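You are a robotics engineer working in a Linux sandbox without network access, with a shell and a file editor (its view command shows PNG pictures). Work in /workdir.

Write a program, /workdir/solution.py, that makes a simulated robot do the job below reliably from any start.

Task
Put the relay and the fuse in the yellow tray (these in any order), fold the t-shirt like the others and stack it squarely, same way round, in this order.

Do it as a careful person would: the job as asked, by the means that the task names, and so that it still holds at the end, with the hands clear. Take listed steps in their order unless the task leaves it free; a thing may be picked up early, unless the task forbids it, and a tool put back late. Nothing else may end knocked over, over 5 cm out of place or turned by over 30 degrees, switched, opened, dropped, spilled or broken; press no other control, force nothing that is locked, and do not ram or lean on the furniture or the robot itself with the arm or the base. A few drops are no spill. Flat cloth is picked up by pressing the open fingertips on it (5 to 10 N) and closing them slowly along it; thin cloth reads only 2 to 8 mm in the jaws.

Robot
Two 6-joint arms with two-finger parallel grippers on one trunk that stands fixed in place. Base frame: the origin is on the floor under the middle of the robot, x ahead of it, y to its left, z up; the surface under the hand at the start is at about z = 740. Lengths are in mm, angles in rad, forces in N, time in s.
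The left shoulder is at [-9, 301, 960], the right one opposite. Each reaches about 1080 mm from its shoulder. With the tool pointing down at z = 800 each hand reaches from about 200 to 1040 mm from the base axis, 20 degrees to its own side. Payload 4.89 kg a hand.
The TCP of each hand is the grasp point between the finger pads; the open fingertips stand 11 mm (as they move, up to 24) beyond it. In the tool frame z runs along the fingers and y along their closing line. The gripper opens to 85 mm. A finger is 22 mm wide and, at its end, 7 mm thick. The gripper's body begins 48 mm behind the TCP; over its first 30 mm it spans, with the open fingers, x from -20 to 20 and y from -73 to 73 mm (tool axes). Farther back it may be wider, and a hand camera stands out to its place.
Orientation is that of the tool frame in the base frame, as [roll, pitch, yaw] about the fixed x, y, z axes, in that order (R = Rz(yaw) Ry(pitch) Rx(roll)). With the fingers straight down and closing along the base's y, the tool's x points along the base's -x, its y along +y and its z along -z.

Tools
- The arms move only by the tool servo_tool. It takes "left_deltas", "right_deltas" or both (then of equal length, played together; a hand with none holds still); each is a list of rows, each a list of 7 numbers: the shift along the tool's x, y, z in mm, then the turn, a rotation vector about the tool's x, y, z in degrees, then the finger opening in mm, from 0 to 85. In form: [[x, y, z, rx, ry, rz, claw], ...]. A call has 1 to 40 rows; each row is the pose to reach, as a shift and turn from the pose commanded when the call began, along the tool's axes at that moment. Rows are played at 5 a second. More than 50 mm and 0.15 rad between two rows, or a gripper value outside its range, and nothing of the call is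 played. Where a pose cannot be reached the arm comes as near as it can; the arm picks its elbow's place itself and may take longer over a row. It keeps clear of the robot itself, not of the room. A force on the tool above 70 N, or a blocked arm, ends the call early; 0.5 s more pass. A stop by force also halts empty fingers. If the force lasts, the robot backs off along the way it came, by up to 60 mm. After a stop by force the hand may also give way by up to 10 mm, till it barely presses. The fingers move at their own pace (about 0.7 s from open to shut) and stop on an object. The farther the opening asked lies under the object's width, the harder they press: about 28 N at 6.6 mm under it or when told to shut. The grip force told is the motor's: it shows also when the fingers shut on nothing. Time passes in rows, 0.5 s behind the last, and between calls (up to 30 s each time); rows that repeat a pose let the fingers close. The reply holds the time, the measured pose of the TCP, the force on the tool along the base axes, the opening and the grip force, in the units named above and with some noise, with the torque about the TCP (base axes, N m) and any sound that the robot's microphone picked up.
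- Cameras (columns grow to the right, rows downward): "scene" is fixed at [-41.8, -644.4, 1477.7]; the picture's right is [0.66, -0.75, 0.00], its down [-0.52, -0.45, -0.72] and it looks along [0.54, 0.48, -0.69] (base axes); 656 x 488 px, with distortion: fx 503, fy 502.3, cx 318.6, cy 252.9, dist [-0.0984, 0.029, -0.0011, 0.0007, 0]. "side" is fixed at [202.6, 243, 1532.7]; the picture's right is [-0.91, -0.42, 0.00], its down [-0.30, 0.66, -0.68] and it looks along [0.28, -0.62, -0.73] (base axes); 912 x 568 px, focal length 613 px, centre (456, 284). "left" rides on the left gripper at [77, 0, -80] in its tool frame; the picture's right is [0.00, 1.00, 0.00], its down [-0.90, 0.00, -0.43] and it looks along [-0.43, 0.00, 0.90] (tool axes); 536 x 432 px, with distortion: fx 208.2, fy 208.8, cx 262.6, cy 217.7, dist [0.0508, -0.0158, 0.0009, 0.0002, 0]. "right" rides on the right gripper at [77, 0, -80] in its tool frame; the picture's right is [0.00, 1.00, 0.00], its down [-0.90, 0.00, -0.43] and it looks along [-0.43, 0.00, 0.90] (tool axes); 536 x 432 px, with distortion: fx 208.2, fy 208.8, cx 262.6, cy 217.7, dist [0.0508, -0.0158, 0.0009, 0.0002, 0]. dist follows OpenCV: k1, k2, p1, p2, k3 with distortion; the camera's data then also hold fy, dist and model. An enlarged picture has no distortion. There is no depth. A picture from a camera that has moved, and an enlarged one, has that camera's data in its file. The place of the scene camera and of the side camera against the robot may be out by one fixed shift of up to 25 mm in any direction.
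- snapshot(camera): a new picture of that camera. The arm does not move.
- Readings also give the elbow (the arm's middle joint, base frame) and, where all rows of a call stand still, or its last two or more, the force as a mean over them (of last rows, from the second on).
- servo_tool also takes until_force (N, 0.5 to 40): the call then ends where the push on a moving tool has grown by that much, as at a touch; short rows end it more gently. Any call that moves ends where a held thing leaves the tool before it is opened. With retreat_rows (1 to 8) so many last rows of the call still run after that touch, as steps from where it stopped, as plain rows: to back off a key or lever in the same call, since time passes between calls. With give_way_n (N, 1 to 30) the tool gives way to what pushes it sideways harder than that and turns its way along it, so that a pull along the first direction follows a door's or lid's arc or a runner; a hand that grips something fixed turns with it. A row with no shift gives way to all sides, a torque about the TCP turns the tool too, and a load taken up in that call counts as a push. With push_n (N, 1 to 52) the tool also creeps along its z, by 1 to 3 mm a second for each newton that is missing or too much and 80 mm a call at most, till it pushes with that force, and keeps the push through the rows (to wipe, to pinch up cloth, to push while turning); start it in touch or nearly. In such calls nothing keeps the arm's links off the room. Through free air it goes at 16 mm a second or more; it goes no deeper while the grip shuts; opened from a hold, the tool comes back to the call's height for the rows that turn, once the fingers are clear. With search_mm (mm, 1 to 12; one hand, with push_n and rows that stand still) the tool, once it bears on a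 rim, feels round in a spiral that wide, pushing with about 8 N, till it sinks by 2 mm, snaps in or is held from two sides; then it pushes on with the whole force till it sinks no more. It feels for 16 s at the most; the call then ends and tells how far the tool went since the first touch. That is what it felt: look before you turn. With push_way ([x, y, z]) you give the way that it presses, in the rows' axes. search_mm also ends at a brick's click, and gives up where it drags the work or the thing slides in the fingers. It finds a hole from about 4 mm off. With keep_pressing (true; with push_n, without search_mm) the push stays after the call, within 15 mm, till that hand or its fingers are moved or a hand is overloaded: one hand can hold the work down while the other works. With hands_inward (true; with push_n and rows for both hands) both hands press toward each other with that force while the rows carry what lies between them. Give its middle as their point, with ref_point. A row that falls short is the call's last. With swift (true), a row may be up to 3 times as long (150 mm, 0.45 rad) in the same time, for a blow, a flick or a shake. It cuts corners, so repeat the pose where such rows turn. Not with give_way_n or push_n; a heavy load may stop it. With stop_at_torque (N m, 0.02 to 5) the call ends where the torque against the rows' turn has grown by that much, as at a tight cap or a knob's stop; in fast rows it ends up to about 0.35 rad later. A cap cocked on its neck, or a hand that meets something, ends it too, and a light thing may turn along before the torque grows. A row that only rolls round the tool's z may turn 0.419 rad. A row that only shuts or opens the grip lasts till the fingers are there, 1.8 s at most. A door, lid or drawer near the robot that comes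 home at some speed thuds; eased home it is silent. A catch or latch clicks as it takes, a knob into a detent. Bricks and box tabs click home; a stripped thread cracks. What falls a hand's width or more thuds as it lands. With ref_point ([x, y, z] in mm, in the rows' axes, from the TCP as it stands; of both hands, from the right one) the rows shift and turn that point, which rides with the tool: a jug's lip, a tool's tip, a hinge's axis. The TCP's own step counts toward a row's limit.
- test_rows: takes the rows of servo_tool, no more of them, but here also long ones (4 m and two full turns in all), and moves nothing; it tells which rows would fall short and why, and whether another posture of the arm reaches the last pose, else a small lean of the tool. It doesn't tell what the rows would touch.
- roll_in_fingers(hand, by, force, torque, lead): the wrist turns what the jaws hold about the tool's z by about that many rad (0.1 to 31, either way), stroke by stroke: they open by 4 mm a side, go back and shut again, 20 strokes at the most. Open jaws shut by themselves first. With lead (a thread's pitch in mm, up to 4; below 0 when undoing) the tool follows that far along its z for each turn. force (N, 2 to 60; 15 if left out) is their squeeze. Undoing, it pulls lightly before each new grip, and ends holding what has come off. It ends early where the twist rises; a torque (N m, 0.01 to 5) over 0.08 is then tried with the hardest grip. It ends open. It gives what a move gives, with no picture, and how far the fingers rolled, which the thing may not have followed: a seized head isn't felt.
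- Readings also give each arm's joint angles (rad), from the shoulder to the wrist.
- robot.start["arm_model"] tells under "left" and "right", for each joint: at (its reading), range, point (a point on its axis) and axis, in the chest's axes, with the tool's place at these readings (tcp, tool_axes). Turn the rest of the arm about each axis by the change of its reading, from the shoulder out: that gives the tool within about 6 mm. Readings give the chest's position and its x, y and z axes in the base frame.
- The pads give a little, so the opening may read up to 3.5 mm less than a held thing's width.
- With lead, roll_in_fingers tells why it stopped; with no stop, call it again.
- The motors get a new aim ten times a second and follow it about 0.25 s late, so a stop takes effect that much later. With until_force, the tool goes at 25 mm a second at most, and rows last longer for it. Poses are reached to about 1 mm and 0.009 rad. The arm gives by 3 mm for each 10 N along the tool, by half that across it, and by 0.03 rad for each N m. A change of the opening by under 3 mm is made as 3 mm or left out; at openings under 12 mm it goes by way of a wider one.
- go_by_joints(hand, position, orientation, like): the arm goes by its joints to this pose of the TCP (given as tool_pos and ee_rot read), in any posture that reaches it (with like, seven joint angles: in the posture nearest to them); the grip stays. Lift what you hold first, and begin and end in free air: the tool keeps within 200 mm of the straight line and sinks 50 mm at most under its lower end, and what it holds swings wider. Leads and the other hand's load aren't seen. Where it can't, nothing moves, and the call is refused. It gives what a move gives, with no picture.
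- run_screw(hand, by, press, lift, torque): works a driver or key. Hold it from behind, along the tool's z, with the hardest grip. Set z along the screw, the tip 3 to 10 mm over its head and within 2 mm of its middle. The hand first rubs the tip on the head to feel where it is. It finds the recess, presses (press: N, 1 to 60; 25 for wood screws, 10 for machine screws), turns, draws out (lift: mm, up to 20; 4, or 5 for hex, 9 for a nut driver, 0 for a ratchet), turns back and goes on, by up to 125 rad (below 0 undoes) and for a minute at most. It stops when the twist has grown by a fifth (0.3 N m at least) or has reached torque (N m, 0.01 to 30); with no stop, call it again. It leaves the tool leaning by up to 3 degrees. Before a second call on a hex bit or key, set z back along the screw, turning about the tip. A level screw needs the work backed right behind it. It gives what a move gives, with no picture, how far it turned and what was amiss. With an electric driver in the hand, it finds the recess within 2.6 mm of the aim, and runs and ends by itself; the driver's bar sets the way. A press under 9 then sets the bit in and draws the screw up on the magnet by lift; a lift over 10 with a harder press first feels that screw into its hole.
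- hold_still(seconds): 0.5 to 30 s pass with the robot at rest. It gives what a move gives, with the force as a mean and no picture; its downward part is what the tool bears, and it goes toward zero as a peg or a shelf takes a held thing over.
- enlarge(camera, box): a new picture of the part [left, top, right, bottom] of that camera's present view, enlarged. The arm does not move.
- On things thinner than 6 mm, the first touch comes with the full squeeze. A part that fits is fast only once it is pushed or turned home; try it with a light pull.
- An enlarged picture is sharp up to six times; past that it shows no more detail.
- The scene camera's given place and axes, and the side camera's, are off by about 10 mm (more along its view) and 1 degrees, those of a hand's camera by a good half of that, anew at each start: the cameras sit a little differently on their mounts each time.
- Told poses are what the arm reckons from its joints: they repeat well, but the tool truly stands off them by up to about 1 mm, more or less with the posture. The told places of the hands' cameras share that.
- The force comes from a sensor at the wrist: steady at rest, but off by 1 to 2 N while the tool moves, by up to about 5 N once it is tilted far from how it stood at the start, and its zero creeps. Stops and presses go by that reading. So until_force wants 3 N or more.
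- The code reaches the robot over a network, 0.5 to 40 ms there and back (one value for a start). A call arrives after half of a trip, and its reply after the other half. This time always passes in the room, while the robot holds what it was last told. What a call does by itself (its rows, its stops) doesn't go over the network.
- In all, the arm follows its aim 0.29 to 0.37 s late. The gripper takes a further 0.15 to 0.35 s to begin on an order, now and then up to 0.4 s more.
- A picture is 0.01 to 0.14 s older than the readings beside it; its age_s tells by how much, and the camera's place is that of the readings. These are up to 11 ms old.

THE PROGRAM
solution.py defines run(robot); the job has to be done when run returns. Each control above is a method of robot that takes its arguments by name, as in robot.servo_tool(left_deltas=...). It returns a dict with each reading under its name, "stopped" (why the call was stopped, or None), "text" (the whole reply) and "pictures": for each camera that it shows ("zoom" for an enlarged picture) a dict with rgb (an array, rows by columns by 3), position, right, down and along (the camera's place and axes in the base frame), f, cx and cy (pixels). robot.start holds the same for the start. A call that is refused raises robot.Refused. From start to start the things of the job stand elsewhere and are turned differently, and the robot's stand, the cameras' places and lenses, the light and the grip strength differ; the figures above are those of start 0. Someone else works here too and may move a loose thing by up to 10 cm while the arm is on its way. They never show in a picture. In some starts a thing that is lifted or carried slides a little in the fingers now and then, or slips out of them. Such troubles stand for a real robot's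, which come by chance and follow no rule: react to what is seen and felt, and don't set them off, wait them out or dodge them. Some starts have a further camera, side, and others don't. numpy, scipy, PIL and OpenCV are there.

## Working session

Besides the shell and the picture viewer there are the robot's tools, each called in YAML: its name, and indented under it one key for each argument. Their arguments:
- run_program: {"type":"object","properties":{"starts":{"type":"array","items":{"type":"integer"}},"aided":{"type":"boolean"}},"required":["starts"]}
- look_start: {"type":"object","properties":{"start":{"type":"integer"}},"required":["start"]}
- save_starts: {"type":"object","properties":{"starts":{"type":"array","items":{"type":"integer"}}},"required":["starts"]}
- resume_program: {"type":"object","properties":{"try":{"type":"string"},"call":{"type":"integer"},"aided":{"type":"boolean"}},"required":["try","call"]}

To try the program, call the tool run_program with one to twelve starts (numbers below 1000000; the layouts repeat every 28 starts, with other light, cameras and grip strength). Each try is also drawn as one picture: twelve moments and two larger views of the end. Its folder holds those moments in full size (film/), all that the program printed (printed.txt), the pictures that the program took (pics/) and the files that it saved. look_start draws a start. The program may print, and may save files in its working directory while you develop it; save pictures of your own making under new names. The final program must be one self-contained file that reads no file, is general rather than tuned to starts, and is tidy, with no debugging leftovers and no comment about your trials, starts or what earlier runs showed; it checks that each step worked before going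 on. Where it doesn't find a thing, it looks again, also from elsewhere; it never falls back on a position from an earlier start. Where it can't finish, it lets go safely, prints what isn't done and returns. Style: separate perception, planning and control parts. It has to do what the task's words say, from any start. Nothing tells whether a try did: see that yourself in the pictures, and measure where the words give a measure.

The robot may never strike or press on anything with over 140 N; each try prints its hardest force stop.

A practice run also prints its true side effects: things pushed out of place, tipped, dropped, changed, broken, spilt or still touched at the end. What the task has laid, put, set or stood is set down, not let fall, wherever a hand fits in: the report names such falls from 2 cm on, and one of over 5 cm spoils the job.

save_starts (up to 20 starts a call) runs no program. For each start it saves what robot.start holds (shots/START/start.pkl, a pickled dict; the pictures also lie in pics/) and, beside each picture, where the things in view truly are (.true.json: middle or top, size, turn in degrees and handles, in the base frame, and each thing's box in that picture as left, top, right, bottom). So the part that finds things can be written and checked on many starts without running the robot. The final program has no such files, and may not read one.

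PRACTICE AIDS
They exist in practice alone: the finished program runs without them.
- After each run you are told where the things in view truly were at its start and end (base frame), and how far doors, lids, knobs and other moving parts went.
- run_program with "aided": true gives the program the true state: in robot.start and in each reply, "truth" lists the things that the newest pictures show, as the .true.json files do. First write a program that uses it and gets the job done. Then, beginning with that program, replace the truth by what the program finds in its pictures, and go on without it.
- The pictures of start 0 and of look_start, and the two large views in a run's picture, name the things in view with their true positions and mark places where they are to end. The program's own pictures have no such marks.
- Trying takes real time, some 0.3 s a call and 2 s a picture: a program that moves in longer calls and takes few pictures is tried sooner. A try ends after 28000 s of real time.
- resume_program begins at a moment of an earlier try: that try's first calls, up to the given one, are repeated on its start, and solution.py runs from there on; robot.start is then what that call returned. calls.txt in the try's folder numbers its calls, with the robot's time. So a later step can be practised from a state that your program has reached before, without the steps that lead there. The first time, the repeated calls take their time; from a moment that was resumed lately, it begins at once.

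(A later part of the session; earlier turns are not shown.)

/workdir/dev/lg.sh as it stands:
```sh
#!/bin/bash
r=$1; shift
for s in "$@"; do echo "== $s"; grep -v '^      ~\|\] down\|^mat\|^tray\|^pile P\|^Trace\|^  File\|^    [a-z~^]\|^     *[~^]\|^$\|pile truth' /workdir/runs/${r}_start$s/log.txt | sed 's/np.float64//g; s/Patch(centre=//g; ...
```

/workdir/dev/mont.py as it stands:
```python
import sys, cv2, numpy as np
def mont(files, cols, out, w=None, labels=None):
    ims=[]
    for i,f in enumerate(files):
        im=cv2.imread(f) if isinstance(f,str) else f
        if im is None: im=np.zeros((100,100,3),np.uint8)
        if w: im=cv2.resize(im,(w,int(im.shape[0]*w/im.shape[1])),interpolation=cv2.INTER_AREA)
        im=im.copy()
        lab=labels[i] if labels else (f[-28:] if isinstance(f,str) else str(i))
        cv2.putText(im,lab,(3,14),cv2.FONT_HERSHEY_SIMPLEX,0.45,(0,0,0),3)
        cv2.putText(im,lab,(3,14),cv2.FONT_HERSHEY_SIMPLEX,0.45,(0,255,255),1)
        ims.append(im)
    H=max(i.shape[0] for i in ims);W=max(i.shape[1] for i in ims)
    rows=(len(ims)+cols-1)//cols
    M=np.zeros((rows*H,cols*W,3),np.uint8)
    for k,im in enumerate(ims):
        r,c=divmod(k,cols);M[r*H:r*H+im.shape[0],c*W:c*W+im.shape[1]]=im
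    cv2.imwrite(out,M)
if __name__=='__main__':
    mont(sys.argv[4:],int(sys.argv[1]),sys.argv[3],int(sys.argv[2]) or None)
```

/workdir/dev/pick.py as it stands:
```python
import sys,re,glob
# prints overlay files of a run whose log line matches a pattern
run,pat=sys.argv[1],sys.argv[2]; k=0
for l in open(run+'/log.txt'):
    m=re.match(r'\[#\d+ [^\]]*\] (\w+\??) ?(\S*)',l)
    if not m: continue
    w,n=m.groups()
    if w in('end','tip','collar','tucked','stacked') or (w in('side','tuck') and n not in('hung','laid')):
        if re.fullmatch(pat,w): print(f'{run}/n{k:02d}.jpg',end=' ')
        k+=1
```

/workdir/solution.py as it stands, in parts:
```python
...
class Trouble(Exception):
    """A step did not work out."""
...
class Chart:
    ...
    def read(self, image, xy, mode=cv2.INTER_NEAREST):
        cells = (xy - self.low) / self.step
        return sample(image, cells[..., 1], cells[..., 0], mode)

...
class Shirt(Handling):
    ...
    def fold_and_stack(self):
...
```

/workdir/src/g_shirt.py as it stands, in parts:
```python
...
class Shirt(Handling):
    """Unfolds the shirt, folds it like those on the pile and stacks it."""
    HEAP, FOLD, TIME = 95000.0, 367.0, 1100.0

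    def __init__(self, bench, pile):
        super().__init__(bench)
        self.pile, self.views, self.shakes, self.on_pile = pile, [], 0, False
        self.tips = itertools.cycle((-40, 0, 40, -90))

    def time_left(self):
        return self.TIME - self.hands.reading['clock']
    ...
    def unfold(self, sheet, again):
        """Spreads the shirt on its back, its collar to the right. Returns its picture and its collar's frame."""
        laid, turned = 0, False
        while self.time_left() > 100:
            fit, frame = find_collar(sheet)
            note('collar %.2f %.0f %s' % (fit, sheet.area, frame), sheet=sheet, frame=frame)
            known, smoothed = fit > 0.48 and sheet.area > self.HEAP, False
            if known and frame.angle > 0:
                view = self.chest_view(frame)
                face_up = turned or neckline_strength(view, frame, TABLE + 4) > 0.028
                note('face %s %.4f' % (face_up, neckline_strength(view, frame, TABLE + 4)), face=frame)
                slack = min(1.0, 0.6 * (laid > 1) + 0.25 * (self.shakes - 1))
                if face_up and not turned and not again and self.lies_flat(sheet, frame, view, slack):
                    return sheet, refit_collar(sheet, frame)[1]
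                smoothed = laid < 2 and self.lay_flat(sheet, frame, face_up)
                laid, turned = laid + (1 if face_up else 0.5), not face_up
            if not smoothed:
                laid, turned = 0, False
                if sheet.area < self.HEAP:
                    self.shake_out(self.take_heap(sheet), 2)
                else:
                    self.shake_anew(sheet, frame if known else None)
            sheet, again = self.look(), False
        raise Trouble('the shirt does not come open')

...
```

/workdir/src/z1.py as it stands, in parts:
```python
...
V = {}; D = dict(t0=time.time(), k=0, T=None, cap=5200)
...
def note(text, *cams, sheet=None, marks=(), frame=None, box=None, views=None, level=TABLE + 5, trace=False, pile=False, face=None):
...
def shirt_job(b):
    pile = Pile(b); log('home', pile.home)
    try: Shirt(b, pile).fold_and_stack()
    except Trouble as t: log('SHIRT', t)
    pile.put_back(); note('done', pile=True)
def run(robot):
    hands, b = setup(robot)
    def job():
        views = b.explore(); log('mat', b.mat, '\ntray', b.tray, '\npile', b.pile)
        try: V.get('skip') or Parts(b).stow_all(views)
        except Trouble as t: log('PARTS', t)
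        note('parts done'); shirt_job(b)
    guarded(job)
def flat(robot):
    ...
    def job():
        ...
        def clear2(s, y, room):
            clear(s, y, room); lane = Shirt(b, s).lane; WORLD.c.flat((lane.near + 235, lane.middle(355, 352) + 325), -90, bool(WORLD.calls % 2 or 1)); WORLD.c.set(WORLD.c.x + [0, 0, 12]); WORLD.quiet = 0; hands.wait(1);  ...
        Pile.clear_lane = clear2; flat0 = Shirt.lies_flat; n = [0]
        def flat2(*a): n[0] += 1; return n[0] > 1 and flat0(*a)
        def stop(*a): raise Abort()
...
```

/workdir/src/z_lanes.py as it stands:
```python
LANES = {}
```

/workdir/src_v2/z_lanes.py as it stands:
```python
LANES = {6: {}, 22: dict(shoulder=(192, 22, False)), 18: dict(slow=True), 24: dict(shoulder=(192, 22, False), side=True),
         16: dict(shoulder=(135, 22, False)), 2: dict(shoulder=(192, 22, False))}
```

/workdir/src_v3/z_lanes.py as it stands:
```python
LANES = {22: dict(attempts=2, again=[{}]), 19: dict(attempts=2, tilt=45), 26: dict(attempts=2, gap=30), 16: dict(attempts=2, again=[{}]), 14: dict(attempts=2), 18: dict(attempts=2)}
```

```bash
cd /workdir && sed -i 's/slack = min(1.0, 0.6 \* (laid > 1) + 0.25 \* (self.shakes - 1))/slack = np.clip(0.6 * (laid > 1) + 0.25 * (self.shakes - 1), 0, 1)/; s/HEAP, FOLD, TIME = 95000.0, 367.0, 1100.0/HEAP, FOLD, TIME = 95000.0, 371.0, V_TIME/' src/g_shirt.py && sed -i 's/V_TIME/1100.0/' src/g_shirt.py && python3 - <<'E'
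s=open('/workdir/src/z1.py').read()
s+='''def back(robot):
    def bad(s): raise Trouble('forced')
    Shirt.inspect = bad; fs = Shirt.fold_and_stack
    def fs2(s): V['attempts'] = 2; V['tolerance'] = 60; return fs(s)
    Shirt.fold_and_stack = fs2; flat(robot)
def heap(robot):
    Shirt.TIME = 330; run(robot)
'''
s=s.replace("clear(s, y, room); lane","clear(s, y, room)\n            if n[0]: return True\n            lane")
open('/workdir/src/z1.py','w').write(s)
E
./mk.sh; (python3 sim/run.py solution.py 22,18 aided=1 Lg=24 film=3 init=back > /tmp/o1 2>&1 &  python3 sim/run.py solution.py 26,19 aided=1 Lg=24 film=3 init=heap > /tmp/o2 2>&1; wait); cat /tmp/o1 /tmp/o2 | cut -c1-250; for s in 22 18; do grep -v '~\|down\|truth\|push\|\] pile' /tmp/s/$s/log.txt | cut -c1-170 | tail -22; done; for s in 26 19; do grep -v '~\|down\|truth\|push\|\] pile\|hung\|end |' /tmp/s/$s/log.txt | cut -c1-150 | tail -50; done
```

```text
22: {ok: False, home: [-45.0, -188.0, -7.0], edges: [-133.0, 24.0, 638.0, -641.0], top: 71, fill: 0.0, front: True, neck: [-39.0, 545.0], tray: [True, True], t: 173, awake: 127, clear: 46} real 174 [(57.8, cloth on tray)] 
18: {ok: False, home: [-14.0, -135.0, -9.0], edges: [-282.0, 161.0, 683.0, -634.0], top: 65, fill: 0.0, front: True, neck: [-179.0, 540.0], tray: [True, True], t: 190, awake: 147, clear: 18} real 195 [(138.7, pile hits cloth)] 
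26: {ok: False, home: [2.0, 2.0, 1.0], edges: [-48.0, -32.0, 615.0, -287.0], top: 35, fill: 0.29, front: False, neck: [46.0, 283.0], tray: [True, True], t: 255, awake: 255, clear: 44} real 229 [(68.0, cloth on tray), (71.0, cloth on tray), (74.0, clo
19: {ok: False, home: [-3.0, -5.0, 2.0], edges: [-27.0, 99.0, 678.0, -287.0], top: 24, fill: 0.32, front: True, neck: [-85.0, 178.0], tray: [True, True], t: 261, awake: 203, clear: 159} real 200 [(81.5, cloth on wall), (178.0, cloth on wall), (220.9,
[#46 t=64.9 real=60] tucked 0.75 Patch(centre=([ 636.2, -185.1]), angle=(92.09470123166604), length=0, width=0) [372.  355.5 345. ] crease 0.000 |
[#56 t=89.1 real=69] strain 6 |
[#58 t=92.3 real=70] tucked 0.74 Patch(centre=([ 631.4, -185.8]), angle=(91.35140886459791), length=0, width=0) [370.5 358.5 346.5] crease 0.000 |
[#58 t=92.3 real=71] stack 40 {'right': ([489.3, -97.1, 762.5, -88.6,   0. ,  -0. ,  44. ]), 'left': ([483.3, 157.3, 762.5, -88.6,   0. ,  -0. ,  44. ])} |
[#62 t=99.3 real=75] shut | L 505 158 766 -89 0 -0 F-1,-1,5 g16.0 R 511 -97 766 -89 0 -0 F-0,1,5 g14.0
[#64 t=103.5 real=79] hung2 | L 532 -275 1343 -69 29 -31 F1,-2,0 g16.0 R 634 -525 1349 -69 0 0 F-0,2,-1 g14.0
[#65 t=107.6 real=83] laid | L 494 -305 826 -69 28 11 F1,-0,0 g16.0 R 585 -543 826 -69 28 11 F1,-0,-0 g14.0
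[#66 t=109.3 real=85] TROUBLE forced | L 473 -313 911 -69 28 11 F-0,-0,-1 g28.0 R 564 -551 911 -69 28 11 F-0,-0,0 g28.0
Traceback (most recent call last):
  File "/tmp/prog8582.py", line 1764, in fold_and_stack
    return self.attempt(again=count > 0)
  File "/tmp/prog8582.py", line 1759, in attempt
    self.inspect()
  File "/tmp/prog8582.py", line 1877, in bad
    def bad(s): raise Trouble('forced')
                ^^^^^^^^^^^^^^^^^^^^^^^
<run_path>.Trouble: forced

[#76 t=120.8 real=97] shut | R 676 -490 803 -69 0 -0 F-0,0,7 g32.0
[#97 t=164.4 real=161] strain 21 |
[#100 t=168.0 real=166] collar 0.33 58113 Patch(centre=([402.9,  39.2]), angle=(-93.70588055145842), length=0, width=0) |
ABORT
[#45 t=66.1 real=65] tucked 0.73 Patch(centre=([ 632.5, -250.6]), angle=(88.92359329280546), length=0, width=0) [357.  357.  352.5] crease 0.000 |
[#55 t=90.8 real=72] strain 25 |
[#57 t=92.9 real=73] tucked 0.65 Patch(centre=([ 637.5, -250.3]), angle=(89.63181972659643), length=0, width=0) [358.5 355.5 351. ] crease 0.000 |
[#57 t=92.9 real=73] stack 21 {'right': ([ 498.1, -157.4,  762.5,  -90.4,   -0. ,   -0. ,   44. ]), 'left': ([499.6,  85.1, 762.5, -90.4,  -0. ,  -0. ,  44. ])} |
[#61 t=99.9 real=78] shut | L 522 85 766 -90 -0 -0 F-0,-2,5 g16.0 R 520 -158 766 -90 -0 -0 F-1,1,6 g16.0
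[#63 t=103.9 real=82] hung2 | L 479 -280 1344 -92 23 -27 F-0,-2,-0 g16.0 R 480 -534 1349 -92 0 0 F0,2,-1 g16.0
[#64 t=108.0 real=86] laid | L 436 -290 826 -92 30 -1 F-0,-1,-0 g16.0 R 436 -533 829 -92 10 1 F-0,1,0 g16.0
[#65 t=109.8 real=88] TROUBLE forced | L 414 -289 911 -92 30 -1 F0,-0,0 g28.0 R 428 -534 914 -92 10 1 F0,-1,-1 g28.0
Traceback (most recent call last):
  File "/tmp/prog8582.py", line 1764, in fold_and_stack
    return self.attempt(again=count > 0)
  File "/tmp/prog8582.py", line 1759, in attempt
    self.inspect()
  File "/tmp/prog8582.py", line 1877, in bad
    def bad(s): raise Trouble('forced')
                ^^^^^^^^^^^^^^^^^^^^^^^
<run_path>.Trouble: forced

[#75 t=121.4 real=99] shut | R 533 -520 803 88 0 0 F-0,1,9 g28.0
[#100 t=177.4 real=182] strain 17 |
[#103 t=181.0 real=185] collar 0.32 56187 Patch(centre=([434.6,  21.6]), angle=(-78.69350911160649), length=0, width=0) |
ABORT
    return self.attempt(again=count > 0)
  File "/tmp/prog8583.py", line 1756, in attempt
    sheet, frame, _ = self.sight_tucked(self.tuck_hem(*self.unfold(sheet, again)))
  File "/tmp/prog8583.py", line 1665, in unfold
    self.shake_out(self.take_heap(sheet), 2)
  File "/tmp/prog8583.py", line 1592, in shake_out
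    self.take_end(OTHER[holder], course)
  File "/tmp/prog8583.py", line 1477, in take_end
    raise Trouble('no end of the shirt lies free')
<run_path>.Trouble: no end of the shirt lies free

[#107 t=147.7 real=152] collar 0.30 56322 Patch(centre=([546.4,   9.1]), angle=(-141.7103346709321), length=0, width=0) |
[#117 t=162.5 real=171] TROUBLE no end of the shirt lies free | L 545 296 905 -40 0 -25 F-0,-0,0 g4.0
Traceback (most recent call last):
  File "/tmp/prog8583.py", line 1764, in fold_and_stack
    return self.attempt(again=count > 0)
  File "/tmp/prog8583.py", line 1756, in attempt
    sheet, frame, _ = self.sight_tucked(self.tuck_hem(*self.unfold(sheet, again)))
  File "/tmp/prog8583.py", line 1665, in unfold
    self.shake_out(self.take_heap(sheet), 2)
  File "/tmp/prog8583.py", line 1592, in shake_out
    self.take_end(OTHER[holder], course)
  File "/tmp/prog8583.py", line 1477, in take_end
    raise Trouble('no end of the shirt lies free')
<run_path>.Trouble: no end of the shirt lies free

[#123 t=170.0 real=178] collar 0.34 61344 Patch(centre=([ 444.7, -200.9]), angle=(136.5716768237059), length=0, width=0) |
[#135 t=188.8 real=195] shut | L 545 226 970 -39 0 -25 F0,-1,0 g8.0 R 495 31 767 75 0 0 F1,-1,2 g20.0
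[#143 t=202.4 real=202] shut | L 515 -74 767 -67 0 -0 F-0,-1,3 g12.0 R 570 -249 1180 75 0 25 F0,1,-1 g20.0
[#145 t=207.8 real=205] stretched | L 775 203 1255 -67 12 -2 F-1,-3,-1 g12.0 R 775 -447 1255 75 4 -1 F-0,2,-1 g20.0
[#146 t=210.7 real=206] draped | L 310 203 775 -67 -8 2 F0,-2,1 g12.0 R 310 -447 775 75 -22 17 F0,3,0 g20.0
[#150 t=214.4 real=208] collar 0.43 117279 Patch(centre=([272.8, 172.7]), angle=(-100.52296485485107), length=0, width=0) |
[#150 t=214.4 real=208] tip |
[#154 t=220.7 real=211] shut | R 404 -354 767 -47 -10 10 F-0,-0,7 g8.0
[#161 t=232.4 real=216] shut | L 590 25 765 -91 -0 -0 F0,0,7 g10.0 R 570 -249 1180 -47 0 25 F0,0,-1 g8.0
[#163 t=237.6 real=218] stretched | L 775 203 1255 -91 12 -2 F-0,-2,-1 g10.0 R 775 -447 1255 -10 4 -1 F0,2,-0 g8.0
[#164 t=240.5 real=220] draped | L 310 203 775 -91 -8 2 F1,-2,0 g10.0 R 310 -447 775 -10 -22 17 F0,1,0 g8.0
[#168 t=244.4 real=222] TROUBLE the shirt does not come open |
Traceback (most recent call last):
  File "/tmp/prog8583.py", line 1764, in fold_and_stack
    return self.attempt(again=count > 0)
  File "/tmp/prog8583.py", line 1756, in attempt
    sheet, frame, _ = self.sight_tucked(self.tuck_hem(*self.unfold(sheet, again)))
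  File "/tmp/prog8583.py", line 1669, in unfold
    raise Trouble('the shirt does not come open')
<run_path>.Trouble: the shirt does not come open

SHIRT the shirt is not folded and stacked neatly
[#174 t=254.8 real=228] strain 3 |
[#174 t=254.8 real=228] done |
[#94 t=129.2 real=82] flat? 0.6 [459.  586.5 634.5] [215.  41.] [-149.  -177.5] crease 0.107 |
[#94 t=129.2 real=82] tip |
[#97 t=134.9 real=87] shut | R 421 -213 767 -1 0 -0 F-0,-0,2 g8.0
[#105 t=147.2 real=97] shut | L 605 -94 767 -89 0 -0 F-0,-0,3 g12.0 R 565 -315 1115 -1 0 25 F-0,1,-1 g8.0
   stop 107 force
[#107 t=152.4 real=101] stretched | L 970 189 1255 -89 47 -7 F-0,-6,-0 g12.0 R 970 -432 1255 -1 38 -4 F0,7,-1 g8.0
[#108 t=155.5 real=104] draped | L 440 189 775 -89 0 0 F-0,-7,1 g12.0 R 440 -432 775 -1 0 0 F-0,6,1 g8.0
[#112 t=159.4 real=109] collar 0.61 138501 Patch(centre=([ 625.4, -356.7]), angle=(142.05728633464452), length=0, width=0) |
[#113 t=159.4 real=109] face True 0.0447 |
[#113 t=159.4 real=109] side 387 |
[#113 t=159.4 real=109] tip |
[#116 t=165.3 real=115] shut | R 674 42 767 43 0 0 F-0,-0,3 g8.0
[#122 t=175.8 real=124] shut | L 634 35 767 -107 -0 -0 F-0,-0,4 g6.0 R 565 -245 1180 43 0 25 F0,-0,-1 g8.0
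[#124 t=181.3 real=129] stretched | L 970 204 1255 -95 47 -7 F-0,-1,-0 g6.0 R 970 -446 1255 43 38 -4 F-0,2,-1 g8.0
[#125 t=184.4 real=131] draped | L 440 204 775 -95 0 0 F0,-1,0 g6.0 R 440 -446 775 43 0 0 F-0,1,-0 g8.0
[#129 t=188.2 real=136] collar 0.81 244278 Patch(centre=([ 808.6, -309.8]), angle=(134.51580986368313), length=0, width=0) |
[#130 t=188.2 real=136] face False 0.0019 |
[#130 t=188.2 real=136] side 532 |
[#130 t=188.2 real=137] slope 68 room 51 |
[#133 t=194.1 real=142] shut | L 440 175 767 -45 0 -0 F1,-1,4 g12.0 R 872 -135 767 -45 0 -0 F0,1,3 g8.0
[#136 t=203.1 real=150] laid | L 395 202 776 -100 0 0 F1,-0,-0 g12.0 R 397 -331 776 -100 -4 1 F0,0,0 g8.0
[#140 t=206.9 real=154] collar 0.78 211878 Patch(centre=([ 559.5, -390.5]), angle=(99.30141341440257), length=0, width=0) |
[#141 t=206.9 real=154] face True 0.0415 |
[#141 t=206.9 real=154] side 488 |
[#141 t=206.9 real=154] slope 68 room 60 |
[#144 t=213.3 real=159] shut | L 583 186 767 -81 0 -0 F1,-0,3 g12.0 R 712 -284 767 99 -0 0 F1,0,3 g8.0
[#147 t=221.9 real=167] laid | L 765 202 776 -96 0 0 F-1,-1,0 g12.0 R 765 -287 776 84 0 0 F0,0,1 g8.0
[#151 t=225.7 real=172] collar 0.53 224352 Patch(centre=([ 579.3, -349.7]), angle=(82.69049815617612), length=0, width=0) |
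[#152 t=225.7 real=172] face True 0.1667 |
[#152 t=225.7 real=172] flat? 1.0 [604.5 675.  585. ] [225.5 158. ] [-159.5 -135.5] crease 0.000 |
[#152 t=225.7 real=172] side 579 |
[#152 t=225.7 real=173] slope 68 room 48 |
[#156 t=232.8 real=178] shut | L 703 292 770 -97 -0 -0 F0,0,6 g0.0 R 723 -288 765 83 0 0 F-0,-0,8 g8.0
[#161 t=238.8 real=182] shut | L 716 284 770 -97 -0 -0 F-0,-0,6 g0.0 R 723 -288 765 83 0 0 F-1,-0,7 g8.0
[#161 t=238.8 real=182] TROUBLE the fingers caught no cloth | L 716 284 770 -97 -0 -0 F-0,-0,6 g0.0 R 723 -288 765 83 0 0 F-1,-0,7 g8.0
og8583.py", line 1756, in attempt
    sheet, frame, _ = self.sight_tucked(self.tuck_hem(*self.unfold(sheet, again)))
  File "/tmp/prog8583.py", line 1660, in unfold
    smoothed = laid < 2 and self.lay_flat(sheet, frame, face_up)
  File "/tmp/prog8583.py", line 1628, in lay_flat
    held = self.pinch_pair(held, way(frame.angle + 90))
  File "/tmp/prog8583.py", line 1422, in pinch_pair
    self.pinch(held, {h: 0.6 * unit(held[OTHER[h]][:2] - p[:2]) + inward for h, p in held.items()}, thickness)
  File "/tmp/prog8583.py", line 1416, in pinch
    raise Trouble('the fingers caught no cloth')
<run_path>.Trouble: the fingers caught no cloth

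SHIRT the shirt is not folded and stacked neatly
[#172 t=261.4 real=199] strain 9 | L 716 284 770 -97 -0 -0 F0,0,-0 g50.0
[#172 t=261.4 real=199] done | L 716 284 770 -97 -0 -0 F0,0,-0 g50.0
```

```bash
cd /workdir && python3 - <<'E'
s=open('/workdir/src/z1.py').read()
s=s.replace("""    try: Shirt(b, pile).fold_and_stack()
""","""    sh = Shirt(b, pile)
    try:
        while True:
            sh.fold_and_stack(); note('SUCCESS')
            if D['standin'] or not V.get('repeat') or time.time() - D['t0'] > D['cap'] - 1500: break
""")
open('/workdir/src/z1.py','w').write(s)
open('/workdir/src/z_lanes.py','w').write("LANES = {k: dict(tolerance=40, repeat=1) for k in range(28)}\n")
E
./mk.sh; python3 -c "import ast;ast.parse(open('solution.py').read())"
```

```text
(no output)
```

run_program:
  starts: [2,6,12,5,15,27]
  aided: true

```text
start 2: the program ran to its end; ended at 528 s after 334 calls; force stops 0; side effects: ts pile was pushed out of place; picture: runs/019_start2/film.png
truly, at the start (base frame, mm): relay middle [602.0, 146.0, 758.0], turned 168.0 degrees; yellow tray top [790.0, 205.0, 744.0], turned -90.0 degrees; fuse middle [657.0, -46.0, 765.0], turned -28.0 degrees; orange t-shirt middle [885.0, -199.0, 785.0], its own corners (two of the hem, then the upper outer ends) [[889.0, -188.0, 795.0], [798.0, -194.0, 741.0], [865.0, -180.0, 741.0], [862.0, -323.0, 741.0]], the middle of its top edge [873.0, -236.0, 744.0], 13% lying open; yellow tray middle [790.0, 205.0, 755.0], turned -90.0 degrees; grey plug middle [555.0, 431.0, 746.0], turned -90.0 degrees; green plug middle [595.0, 443.0, 746.0], turned -90.0 degrees; brown plug middle [635.0, 455.0, 746.0], turned -90.0 degrees; black plug middle [715.0, 443.0, 746.0], turned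 -90.0 degrees; blue plug middle [675.0, 455.0, 746.0], turned -90.0 degrees
truly, at the end (base frame, mm): relay middle [830.0, 205.0, 762.0], turned 180.0 degrees; yellow tray top [790.0, 205.0, 744.0], turned -90.0 degrees; fuse middle [752.0, 202.0, 769.0], turned 1.0 degrees; orange t-shirt middle [779.0, -425.0, 794.0], its own corners (two of the hem, then the upper outer ends) [[836.0, -508.0, 785.0], [718.0, -554.0, 793.0], [800.0, -467.0, 789.0], [747.0, -500.0, 787.0]], the middle of its top edge [869.0, -562.0, 793.0], 28% lying open; folded orange t-shirt middle [789.0, -435.0, 769.0], turned -150.0 degrees; folded orange t-shirt middle [785.0, -442.0, 749.0], turned -150.0 degrees
truly, parts that move: link knob turns from -45 (shut) to 45 (open) degrees: -45 at the start, -45 to -45 on the way, -45 at the end

start 6: the program ran to its end; ended at 554 s after 347 calls; force stops 0; side effects: ts pile was pushed out of place; picture: runs/019_start6/film.png
truly, at the start (base frame, mm): relay middle [239.0, 64.0, 758.0], turned -3.0 degrees; yellow tray top [490.0, 205.0, 744.0], turned -90.0 degrees; fuse middle [478.0, 36.0, 765.0], turned -135.0 degrees; orange t-shirt middle [570.0, -234.0, 785.0], its own corners (two of the hem, then the upper outer ends) [[572.0, -222.0, 795.0], [484.0, -240.0, 741.0], [548.0, -218.0, 741.0], [564.0, -359.0, 741.0]], the middle of its top edge [563.0, -272.0, 744.0], 13% lying open; yellow tray middle [490.0, 205.0, 755.0], turned -90.0 degrees; wire reel middle [800.0, 235.0, 763.0], turned -90.0 degrees
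truly, at the end (base frame, mm): relay middle [527.0, 204.0, 762.0], turned -1.0 degrees; yellow tray top [490.0, 205.0, 744.0], turned -90.0 degrees; fuse middle [459.0, 206.0, 769.0], turned -106.0 degrees; orange t-shirt middle [369.0, -293.0, 751.0], its own corners (two of the hem, then the upper outer ends) [[292.0, 129.0, 742.0], [653.0, -122.0, 742.0], [441.0, -594.0, 741.0], [372.0, -201.0, 759.0]], the middle of its top edge [279.0, -549.0, 779.0], 51% lying open; yellow tray middle [490.0, 205.0, 755.0], turned -90.0 degrees; folded orange t-shirt middle [374.0, -802.0, 769.0], turned -97.0 degrees; folded orange t-shirt middle [388.0, -811.0, 749.0], turned -98.0 degrees; grey plug middle [255.0, 431.0, 746.0], turned -90.0 degrees; green plug middle [295.0, 443.0, 746.0], turned -90.0 degrees; brown plug middle [335.0, 455.0, 746.0], turned -90.0 degrees; blue plug middle [375.0, 455.0, 746.0], turned -90.0 degrees; black plug middle [415.0, 443.0, 746.0], turned -90.0 degrees
truly, parts that move: link knob turns from -45 (shut) to 45 (open) degrees: -45 at the start, -45 to -45 on the way, -45 at the end
The shirt needs another try: cloth sticks out of the stack.
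The shirt needs another try: a move was cut short: stopped in row 8 (right hand): the held thing left the tool; the commanded pose is now the measured one.

start 12: the program ran to its end; ended at 600 s after 351 calls; force stops 0; side effects: ts pile was pushed out of place; ts shirt is still touched; picture: runs/019_start12/film.png
truly, at the start (base frame, mm): relay middle [581.0, 163.0, 758.0], turned 116.0 degrees; yellow tray top [790.0, 255.0, 744.0], turned -90.0 degrees; fuse middle [651.0, 127.0, 765.0], turned -135.0 degrees; orange t-shirt middle [878.0, -174.0, 785.0], its own corners (two of the hem, then the upper outer ends) [[879.0, -162.0, 795.0], [793.0, -189.0, 741.0], [855.0, -161.0, 741.0], [885.0, -300.0, 741.0]], the middle of its top edge [875.0, -213.0, 744.0], 13% lying open; yellow tray middle [790.0, 255.0, 755.0], turned -90.0 degrees; green plug middle [595.0, 493.0, 746.0], turned -90.0 degrees; black plug middle [715.0, 493.0, 746.0], turned -90.0 degrees; brown plug middle [635.0, 505.0, 746.0], turned -90.0 degrees; grey plug middle [555.0, 481.0, 746.0], turned -90.0 degrees; blue plug middle [675.0, 505.0, 746.0], turned -90.0 degrees; link knob middle [832.0, 630.0, 830.0], turned to -45.0 degrees (shut -45.0, open 45.0); folded orange t-shirt middle [740.0, -549.0, 769.0], turned -105.0 degrees; folded orange t-shirt middle [754.0, -543.0, 749.0], turned -108.0 degrees
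truly, at the end (base frame, mm): relay middle [828.0, 256.0, 762.0], turned -180.0 degrees; yellow tray top [790.0, 255.0, 744.0], turned -90.0 degrees; fuse middle [744.0, 253.0, 769.0], turned -121.0 degrees; orange t-shirt middle [710.0, -140.0, 774.0], its own corners (two of the hem, then the upper outer ends) [[720.0, -179.0, 771.0], [709.0, -166.0, 802.0], [638.0, -107.0, 754.0], [761.0, -88.0, 741.0]], the middle of its top edge [661.0, -16.0, 742.0], 13% lying open; yellow tray middle [790.0, 255.0, 755.0], turned -90.0 degrees
truly, parts that move: link knob turns from -45 (shut) to 45 (open) degrees: -45 at the start, -45 to -45 on the way, -45 at the end
The shirt needs another try: cloth sticks out of the stack.
The shirt needs another try: cloth sticks out of the stack.

start 5: the program ran to its end; ended at 441 s after 267 calls; force stops 0; side effects: none; picture: runs/019_start5/film.png
truly, at the start (base frame, mm): relay middle [418.0, 399.0, 758.0], turned 98.0 degrees; yellow tray top [416.0, 224.0, 744.0], turned 46.0 degrees; fuse middle [263.0, 252.0, 765.0], turned 157.0 degrees; orange t-shirt middle [618.0, -68.0, 785.0], its own corners (two of the hem, then the upper outer ends) [[619.0, -56.0, 795.0], [533.0, -83.0, 741.0], [595.0, -54.0, 741.0], [626.0, -193.0, 741.0]], the middle of its top edge [616.0, -107.0, 744.0], 13% lying open; link knob middle [582.0, 730.0, 830.0], turned to -45.0 degrees (shut -45.0, open 45.0); black plug middle [465.0, 593.0, 746.0], turned -90.0 degrees; blue plug middle [425.0, 605.0, 746.0], turned -90.0 degrees; brown plug middle [385.0, 605.0, 746.0], turned -90.0 degrees; green plug middle [345.0, 593.0, 746.0], turned -90.0 degrees; grey plug middle [305.0, 581.0, 746.0], turned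 -90.0 degrees
truly, at the end (base frame, mm): relay middle [442.0, 199.0, 762.0], turned 46.0 degrees; yellow tray top [416.0, 224.0, 744.0], turned 45.0 degrees; fuse middle [387.0, 251.0, 769.0], turned -85.0 degrees; orange t-shirt middle [496.0, -532.0, 794.0], its own corners (two of the hem, then the upper outer ends) [[575.0, -570.0, 785.0], [620.0, -577.0, 789.0], [563.0, -493.0, 786.0], [575.0, -593.0, 780.0]], the middle of its top edge [687.0, -519.0, 781.0], 29% lying open; folded orange t-shirt middle [505.0, -535.0, 769.0], turned -82.0 degrees; folded orange t-shirt middle [517.0, -526.0, 749.0], turned -82.0 degrees; wire reel middle [800.0, -615.0, 763.0], turned -90.0 degrees
truly, parts that move: link knob turns from -45 (shut) to 45 (open) degrees: -45 at the start, -45 to -45 on the way, -45 at the end

start 15: the program ran to its end; ended at 507 s after 324 calls; force stops 0; side effects: none; picture: runs/019_start15/film.png
truly, at the start (base frame, mm): relay middle [281.0, 80.0, 758.0], turned -112.0 degrees; yellow tray top [490.0, 105.0, 744.0], turned -90.0 degrees; fuse middle [427.0, -60.0, 765.0], turned 65.0 degrees; orange t-shirt middle [493.0, -345.0, 785.0], its own corners (two of the hem, then the upper outer ends) [[493.0, -333.0, 795.0], [410.0, -368.0, 741.0], [469.0, -333.0, 741.0], [512.0, -469.0, 741.0]], the middle of its top edge [494.0, -383.0, 744.0], 13% lying open; wire reel middle [800.0, 135.0, 763.0], turned -90.0 degrees; yellow tray middle [490.0, 105.0, 755.0], turned -90.0 degrees; link knob middle [532.0, 480.0, 830.0], turned to -45.0 degrees (shut -45.0, open 45.0); black plug middle [415.0, 343.0, 746.0], turned -90.0 degrees
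truly, at the end (base frame, mm): relay middle [525.0, 105.0, 762.0], turned 180.0 degrees; yellow tray top [490.0, 106.0, 744.0], turned -90.0 degrees; fuse middle [454.0, 105.0, 769.0], turned 105.0 degrees; orange t-shirt middle [437.0, -743.0, 792.0], its own corners (two of the hem, then the upper outer ends) [[583.0, -723.0, 793.0], [519.0, -823.0, 785.0], [506.0, -709.0, 787.0], [465.0, -795.0, 780.0]], the middle of its top edge [625.0, -791.0, 781.0], 30% lying open; folded orange t-shirt middle [455.0, -745.0, 769.0], turned -106.0 degrees; folded orange t-shirt middle [468.0, -746.0, 749.0], turned -106.0 degrees
truly, parts that move: link knob turns from -45 (shut) to 45 (open) degrees: -45 at the start, -45 to -45 on the way, -45 at the end
The shirt needs another try: the arms have no room for a move.

start 27: the program ran to its end; ended at 476 s after 306 calls; force stops 0; side effects: ts pile was pushed out of place; ts shirt is still touched; picture: runs/019_start27/film.png
truly, at the start (base frame, mm): relay middle [556.0, -41.0, 758.0], turned 178.0 degrees; yellow tray top [580.0, 179.0, 744.0], turned -5.0 degrees; fuse middle [702.0, -49.0, 765.0], turned -139.0 degrees; orange t-shirt middle [798.0, -227.0, 785.0], its own corners (two of the hem, then the upper outer ends) [[801.0, -216.0, 795.0], [711.0, -225.0, 741.0], [778.0, -209.0, 741.0], [779.0, -351.0, 741.0]], the middle of its top edge [787.0, -264.0, 744.0], 13% lying open; yellow tray middle [580.0, 179.0, 755.0], turned -5.0 degrees; grey plug middle [505.0, 381.0, 746.0], turned -90.0 degrees; green plug middle [545.0, 393.0, 746.0], turned -90.0 degrees; brown plug middle [585.0, 405.0, 746.0], turned -90.0 degrees; blue plug middle [625.0, 405.0, 746.0],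 turned -90.0 degrees; black plug middle [665.0, 393.0, 746.0], turned -90.0 degrees; link knob middle [782.0, 530.0, 830.0], turned to -45.0 degrees (shut -45.0, open 45.0)
truly, at the end (base frame, mm): relay middle [584.0, 211.0, 762.0], turned 85.0 degrees; yellow tray top [580.0, 179.0, 744.0], turned -5.0 degrees; fuse middle [578.0, 144.0, 769.0], turned -73.0 degrees; orange t-shirt middle [521.0, -281.0, 826.0], its own corners (two of the hem, then the upper outer ends) [[577.0, -364.0, 1157.0], [561.0, -496.0, 750.0], [585.0, -162.0, 741.0], [539.0, -196.0, 775.0]], the middle of its top edge [580.0, -128.0, 756.0], 17% lying open; yellow tray middle [580.0, 179.0, 755.0], turned -5.0 degrees
truly, parts that move: link knob turns from -45 (shut) to 45 (open) degrees: -45 at the start, -45 to -45 on the way, -45 at the end
```

```bash
cd /workdir; cat > dev/l2.sh <<'E'
#!/bin/bash
r=$1; shift
W=${W:-140} /workdir/dev/lg.sh $r "$@" | sed 's/\] face/] F/' | grep -v 'push\|\] pile\|stop [0-9]* stopped in row . (left hand): the force\|hung\|end |\|laid\|draped\|^home\|^layout\|shut |\|slope 68\|\] side [0-9]\|stretched\|~~\|^<run\|\] strain\|\] tuck [0-9]\|\] stack [0-9]'
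E
chmod +x dev/l2.sh; sed -i 's/s\/\\(\\.\[0-9\]\\)\[0-9\]\\{3,\\}\/\\1\/g/s\/\\(\\.[0-9]\\)[0-9]\\{5,\\}\/\\1\/g/' dev/lg.sh; dev/l2.sh 019 2 6 12 5 15 27
```

```text
== 2
[#34 t=42.4 r72] parts done |
[#51 t=65.3 r111] collar 0.34 51768 ([ 791.9, -309.7]), (63.3) |
[#80 t=115.2 r745] collar 0.70 257031 ([ 859.4, -440.2]), (130.1) |
[#81 t=115.2 r746] F True 0.0482 |
 truth face True
[#81 t=115.2 r746] flat? 0.0 [367.5 564. 633. ] [147.5 2. ] [-239. -230.] crease 0.028 |
[#95 t=137.1 r986] collar 0.51 237582 ([ 543.6, -485.2]), (82.6) |
[#96 t=137.1 r987] F False 0.0050 |
 truth face True
[#110 t=159.5 r1222] collar 0.47 235098 ([ 510.8, -516. ]), (71.0) |
[#110 t=159.5 r1222] tip |
[#130 t=193.8 r1713] collar 0.67 199269 ([ 792.4, -396.9]), (140.1) |
[#131 t=193.8 r1714] F True 0.0510 |
 truth face True
[#131 t=193.8 r1714] tip |
[#152 t=227.5 r2602] collar 0.67 237591 ([ 836.6, -479.2]), (131.7) |
[#153 t=227.5 r2603] F False 0.0076 |
 truth face False
[#167 t=249.1 r2854] collar 0.63 262044 ([ 665. , -540.5]), (95.8) |
[#168 t=249.1 r2855] F True 0.0477 |
 truth face True
[#182 t=272.7 r3114] collar 0.50 262296 ([ 546.3, -539.3]), (79.6) |
[#183 t=272.7 r3115] F False 0.0068 |
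 truth face True
[#197 t=294.9 r3315] collar 0.47 224640 ([ 496.4, -573.3]), (73.0) |
[#197 t=294.9 r3315] tip |
[#217 t=326.8 r3741] collar 0.43 119736 ([ 615.4, -462.9]), (137.0) |
[#217 t=326.8 r3741] tip |
 stop 230 stopped in row 13 (left hand): the force on the tool changed by as much as was asked; the commanded pose now lies on the row's lin
[#237 t=359.4 r4119] collar 0.68 196434 ([ 590.5, -552.6]), (97.5) |
[#238 t=359.4 r4120] F False 0.0133 |
 truth face False
[#251 t=380.4 r4310] collar 0.55 258975 ([ 677.4, -533.1]), (91.0) |
[#252 t=380.4 r4311] F True 0.0437 |
 truth face True
[#266 t=403.8 r4518] collar 0.55 241038 ([ 715.7, -533. ]), (98.0) |
[#267 t=403.8 r4519] F True 0.0492 |
 truth face True
[#267 t=403.8 r4519] flat? 1.0 [508.5 660. 643.5] [168.5 141.5] [-198.5 -251. ] crease 0.073 |
[#280 t=425.1 r4702] collar 0.55 241722 ([ 705.7, -520.7]), (94.9) |
[#281 t=425.1 r4703] F True 0.0500 |
 truth face True
[#281 t=425.1 r4703] flat? 1.0 [661.5 655.5 645. ] [177.5 162.5] [-185. -231.5] crease 0.049 |
[#294 t=444.9 r4855] tucked 0.51 ([ 648.7, -265.3]), (88.0) [369. 376.5 378. ] crease 0.138 |
[#314 t=495.9 r4932] tucked 0.49 ([ 650.9, -265.6]), (88.3) [370.5 378. 378. ] crease 0.135 |
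[#330 t=519.4 r5166] stacked [-16. 13. 7.7 5.4] neck 0.027 crease 0.113 0.011 |
[#330 t=519.4 r5166] SUCCESS |
ABORT
== 6
 stop 20 stopped in row 7 (right hand): the force on the tool changed by as much as was asked; the commanded pose now lies on the row's line
[#38 t=47.8 r81] parts done |
[#59 t=79.4 r135] collar 0.34 48996 ([ 530.3, -367.5]), (63.7) |
[#92 t=134.7 r832] collar 0.63 132570 ([ 519.7, -414.1]), (147.5) |
[#93 t=134.7 r833] F True 0.0572 |
 truth face True
[#93 t=134.7 r833] tip |
[#115 t=168.5 r1248] collar 0.69 241101 ([ 615. , -448.6]), (129.6) |
[#116 t=168.5 r1249] F False 0.0122 |
 truth face False
[#130 t=189.8 r1536] collar 0.66 204705 ([ 482., -496.]), (104.8) |
[#131 t=189.8 r1537] F True 0.0209 |
 truth face True
[#145 t=211.9 r2022] collar 0.75 300051 ([ 640.8, -501.9]), (95.8) |
[#146 t=211.9 r2024] F True 0.0523 |
 truth face True
[#146 t=211.9 r2024] flat? 0.8 [670.5 675. 658.5] [240.5 227. ] [-204.5 -239. ] crease 0.016 |
[#159 t=235.0 r2465] tucked 0.63 ([ 610.6, -257.4]), (91.4) [378. 378. 378.] crease 0.007 |
[#183 t=290.2 r2569] tucked 0.61 ([ 618. , -254.8]), (92.6) [379.5 376.5 373.5] crease 0.018 |
[#200 t=314.2 r2878] stacked [ 1. 7.1 40.7 -3.9] neck 0.049 crease 0.064 0.005 |
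[#201 t=314.2 r2879] TROUBLE cloth sticks out of the stack |
[#230 t=368.6 r3245] collar 0.33 45792 ([ 512.8, -109.9]), (164.8) |
 stop 247 stopped in row 8 (right hand): the held thing left the tool; the commanded pose is now the measured one
[#248 t=395.8 r3600] TROUBLE a move was cut short: stopped in row 8 (right hand): the held thing left the tool; the commanded pose is now th
f.shake_out(self.take_heap(sheet), 2)
[#255 t=407.7 r3752] collar 0.31 46512 ([580.9, -61.1]), (-132.1) |
[#287 t=458.2 r4323] collar 0.43 186291 ([484.1, 36. ]), (-113.1) |
[#287 t=458.2 r4323] tip |
[#308 t=490.8 r4626] collar 0.42 200574 ([375. , 142.8]), (-91.8) |
[#308 t=490.8 r4626] tip |
[#329 t=523.2 r4921] collar 0.45 159318 ([395.4, 145.1]), (-120.7) |
[#329 t=523.2 r4921] tip |
ABORT
== 12
[#34 t=43.0 r74] parts done |
[#51 t=66.9 r115] collar 0.34 50022 ([ 853. , -307.3]), (70.2) |
[#81 t=118.1 r754] collar 0.45 151128 ([619.5, 151.6]), (-110.4) |
[#81 t=118.1 r754] tip |
[#101 t=152.6 r1186] collar 0.61 165528 ([ 594.8, -502.9]), (108.3) |
[#102 t=152.6 r1188] F False 0.0106 |
 truth face True
[#116 t=174.1 r1514] collar 0.46 144207 ([581.7, 116.5]), (-134.0) |
[#116 t=174.1 r1514] tip |
[#137 t=207.3 r2338] collar 0.71 217548 ([ 854.9, -423.6]), (132.6) |
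[#138 t=207.3 r2339] F True 0.0501 |
 truth face True
[#152 t=228.8 r2715] collar 0.51 242874 ([ 706.1, -485.6]), (90.8) |
[#153 t=228.8 r2716] F True 0.0477 |
 truth face True
[#153 t=228.8 r2716] flat? 0.5 [652.5 642. 633. ] [207.5 204.5] [-177.5 -177.5] crease 0.079 |
[#165 t=247.2 r2915] tucked 0.48 ([ 697.3, -223.7]), (91.2) [385.5 376.5 385.5] crease 0.066 |
[#181 t=287.6 r2981] tucked 0.48 ([ 692.3, -224.5]), (91.6) [390. 378. 385.5] crease 0.068 |
[#197 t=311.8 r3252] stacked [-7.6 -2.5 94.8 0.9] neck 0.050 crease 0.156 0.029 |
[#198 t=311.8 r3253] TROUBLE cloth sticks out of the stack |
[#201 t=314.1 r3257] tip |
[#225 t=363.5 r3628] collar 0.32 43416 ([742.4, 20. ]), (-74.7) |
[#254 t=413.1 r4225] collar 0.58 149598 ([ 672.1, -480.7]), (118.7) |
[#255 t=413.1 r4226] F True 0.0440 |
 truth face True
[#269 t=434.2 r4398] collar 0.51 246078 ([ 710.6, -486.5]), (95.3) |
[#270 t=434.2 r4399] F True 0.0571 |
 truth face True
[#270 t=434.2 r4399] flat? 0.8 [664.5 651. 640.5] [183.5 165.5] [-206. -242.] crease 0.077 |
[#283 t=456.4 r4552] tucked 0.48 ([ 641.3, -216.6]), (89.2) [373.5 375. 376.5] crease 0.136 |
[#307 t=516.4 r4657] tucked 0.47 ([ 649.9, -216.9]), (89.5) [375. 375. 376.5] crease 0.154 |
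[#323 t=545.5 r4876] stacked [-12.3 -1.6 84.5 -1. ] neck 0.052 crease 0.139 0.013 |
[#324 t=545.5 r4877] TROUBLE cloth sticks out of the stack |
[#327 t=547.6 r4881] tip |
[#350 t=596.4 r5196] collar 0.34 41805 ([ 593.5, -189.1]), (62.6) |
ABORT
== 5
 stop 35 stopped in row 8 (right hand): the force on the tool changed by as much as was asked; the commanded pose now lies on the row's line
[#39 t=48.5 r81] parts done |
[#60 t=81.0 r139] collar 0.33 51021 ([623.3, 68.6]), (-60.8) |
[#89 t=130.3 r786] collar 0.43 140886 ([ 549.9, -479.9]), (122.6) |
[#89 t=130.3 r786] tip |
[#110 t=164.5 r1224] collar 0.68 144513 ([ 499.8, -333.5]), (152.4) |
[#111 t=164.5 r1225] F True 0.0502 |
 truth face True
[#111 t=164.5 r1225] tip |
[#131 t=196.8 r1742] collar 0.67 193806 ([ 608.5, -436.7]), (141.9) |
[#132 t=196.8 r1743] F False 0.0059 |
 truth face False
[#146 t=218.0 r2367] collar 0.63 238617 ([ 474.7, -485.7]), (91.2) |
[#147 t=218.0 r2369] F True 0.0445 |
 truth face True
[#147 t=218.0 r2369] tip |
[#168 t=250.5 r2846] collar 0.64 196605 ([ 591.6, -445.7]), (138.0) |
[#169 t=250.5 r2847] F False 0.0243 |
 truth face False
[#182 t=270.6 r3100] collar 0.63 254151 ([ 443.4, -486. ]), (87.0) |
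[#183 t=270.6 r3101] F True 0.0522 |
 truth face True
[#196 t=291.1 r3293] collar 0.75 287145 ([ 656.6, -521. ]), (95.6) |
[#197 t=291.1 r3294] F True 0.0459 |
 truth face True
[#197 t=291.1 r3294] flat? 1.0 [670.5 655.5 636. ] [231.5 222.5] [-198.5 -237.5] crease 0.042 |
[#209 t=310.0 r3456] tucked 0.55 ([ 600.8, -279.9]), (86.3) [367.5 379.5 384. ] crease 0.140 |
[#233 t=371.8 r3565] tucked 0.55 ([ 606.1, -281.6]), (87.2) [367.5 378. 381. ] crease 0.134 |
[#249 t=397.9 r3834] stacked [-7.9 -2.5 19.9 0.5] neck 0.057 crease 0.067 0.005 |
[#249 t=397.9 r3834] SUCCESS |
[#267 t=440.6 r4129] done |
== 15
 stop 16 stopped in row 8 (right hand): the force on the tool changed by as much as was asked; the commanded pose now lies on the row's line
[#34 t=44.4 r80] parts done |
[#51 t=66.4 r120] collar 0.35 46026 ([ 473.3, -477.8]), (75.0) |
[#84 t=116.8 r814] collar 0.45 161361 ([530.6, -97.2]), (-132.1) |
[#84 t=116.8 r814] tip |
[#105 t=148.9 r1153] collar 0.65 229914 ([612.2, -99.2]), (-137.3) |
[#105 t=148.9 r1153] tip |
 stop 119 stopped in row 13 (right hand): the force on the tool changed by as much as was asked; the commanded pose now lies on the row's li
[#126 t=182.0 r1626] collar 0.39 259425 ([ 504.2, -557.6]), (85.6) |
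[#126 t=182.0 r1626] tip |
 stop 139 stopped in row 10 (left hand): the force on the tool changed by as much as was asked; the commanded pose now lies on the row's lin
[#146 t=213.5 r2457] collar 0.57 256050 ([483. , -12.6]), (-109.9) |
[#146 t=213.5 r2457] tip |
[#166 t=245.0 r2977] collar 0.40 255303 ([ 489.7, -606.6]), (89.5) |
[#166 t=245.0 r2977] tip |
[#187 t=277.3 r3331] collar 0.44 229077 ([353.4, 54.2]), (-84.5) |
[#187 t=277.3 r3331] tip |
WHY [('left', (19.0), [405.0, -170.0, 1246.0, 0.0, 8.0, 0.0, 85.0], 'low', (477.0), 'wall', (289.0)), ('right', (33.0), [262.0, -624.0, 769.
WHY [('left', (115.0), [536.0, 132.0, 1181.0, -75.0, 5.0, -19.0, 85.0], 'low', (477.0), 'wall', (289.0)), ('right', (-27.0), [318.0, -531.0,
[#191 t=283.9 r3383] TROUBLE the arms have no room for a move | R 262 -624 769 -1 -22 0 F-1,-0,4 g4.8
e "solution.py", line 1667, in unfold
[#195 t=288.8 r3427] collar 0.44 228132 ([353. , 54.1]), (-84.3) |
[#195 t=288.8 r3427] tip |
[#215 t=321.6 r3781] collar 0.40 202455 ([392.7, 30.4]), (-102.5) |
[#215 t=321.6 r3781] tip |
[#236 t=353.8 r4125] collar 0.42 209547 ([318.4, 53.5]), (-81.8) |
[#236 t=353.8 r4125] tip |
[#256 t=385.9 r4445] collar 0.66 204732 ([ 577.4, -570.4]), (132.1) |
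[#257 t=385.9 r4447] F True 0.0487 |
 truth face True
[#270 t=405.8 r4619] collar 0.69 283635 ([ 631.7, -649. ]), (93.1) |
[#271 t=405.8 r4621] F True 0.0485 |
 truth face True
[#271 t=405.8 r4621] flat? 1.0 [670.5 652.5 637.5] [218. 216.5] [-194. -216.5] crease 0.058 |
[#283 t=425.1 r4802] tucked 0.57 ([ 637.2, -369.7]), (93.3) [387. 358.5 378. ] crease 0.052 |
[#303 t=471.7 r4871] tucked 0.53 ([ 636.2, -365.2]), (93.7) [387. 357. 376.5] crease 0.046 |
[#319 t=494.1 r5107] stacked [-9.3 2.7 20.7 7.1] neck 0.050 crease 0.076 0.000 |
[#319 t=494.1 r5107] SUCCESS |
ABORT
== 27
 stop 30 stopped in row 8 (right hand): the force on the tool changed by as much as was asked; the commanded pose now lies on the row's line
[#34 t=42.0 r74] parts done |
[#51 t=67.0 r117] collar 0.33 49662 ([ 715.2, -339.5]), (65.3) |
[#81 t=118.8 r833] collar 0.52 134100 ([ 645.8, -544.5]), (126.9) |
[#82 t=118.8 r834] F False 0.0044 |
 truth face True
[#96 t=139.2 r1041] collar 0.46 259164 ([ 726.2, -514.6]), (91.0) |
[#96 t=139.2 r1042] tip |
[#117 t=171.7 r1430] collar 0.51 187983 ([ 742.3, -508.4]), (137.2) |
[#118 t=171.7 r1431] F False 0.0124 |
 truth face True
[#131 t=192.8 r1778] collar 0.58 171603 ([ 611.9, -519.6]), (83.2) |
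[#132 t=192.8 r1779] F True 0.0066 |
 truth face False
[#146 t=214.2 r2379] collar 0.41 193545 ([790. , 47.6]), (-74.4) |
[#146 t=214.2 r2379] tip |
[#168 t=250.3 r2897] collar 0.53 171756 ([514.3, 101.9]), (-112.4) |
[#168 t=250.3 r2897] tip |
[#190 t=284.6 r3264] collar 0.41 245592 ([ 756.2, -486.9]), (96.4) |
[#190 t=284.6 r3264] tip |
[#210 t=320.0 r3642] collar 0.42 211392 ([ 774.2, -112.5]), (-154.5) |
[#210 t=320.0 r3642] tip |
[#231 t=354.7 r4033] collar 0.42 199215 ([769.2, -78. ]), (-144.2) |
[#231 t=354.7 r4033] tip |
[#251 t=388.2 r4383] collar 0.41 233955 ([600.3, 117. ]), (-95.9) |
[#251 t=388.2 r4383] tip |
[#272 t=423.2 r4695] collar 0.62 198369 ([685.7, 41.6]), (-122.2) |
[#272 t=423.2 r4695] tip |
[#294 t=456.4 r5014] collar 0.47 256329 ([ 931.5, -442. ]), (152.5) |
[#294 t=456.4 r5014] tip |
ABORT
```

```bash
cd /workdir && python3 dev/mont.py 4 490 view/a.jpg $(for s in 2 5; do python3 dev/pick.py runs/019_start$s 'collar|tucked|stacked'; done); python3 dev/mont.py 4 490 view/b.jpg $(for s in 6 12; do python3 dev/pick.py runs/019_start$s 'collar|tucked|stacked'; done); python3 dev/mont.py 4 490 view/c.jpg $(for s in 15 27; do python3 dev/pick.py runs/019_start$s 'collar|tucked|stacked'; done)
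```

```text
(no output)
```

View /workdir/view/a.jpg

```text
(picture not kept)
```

View /workdir/view/b.jpg

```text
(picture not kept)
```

View /workdir/view/c.jpg

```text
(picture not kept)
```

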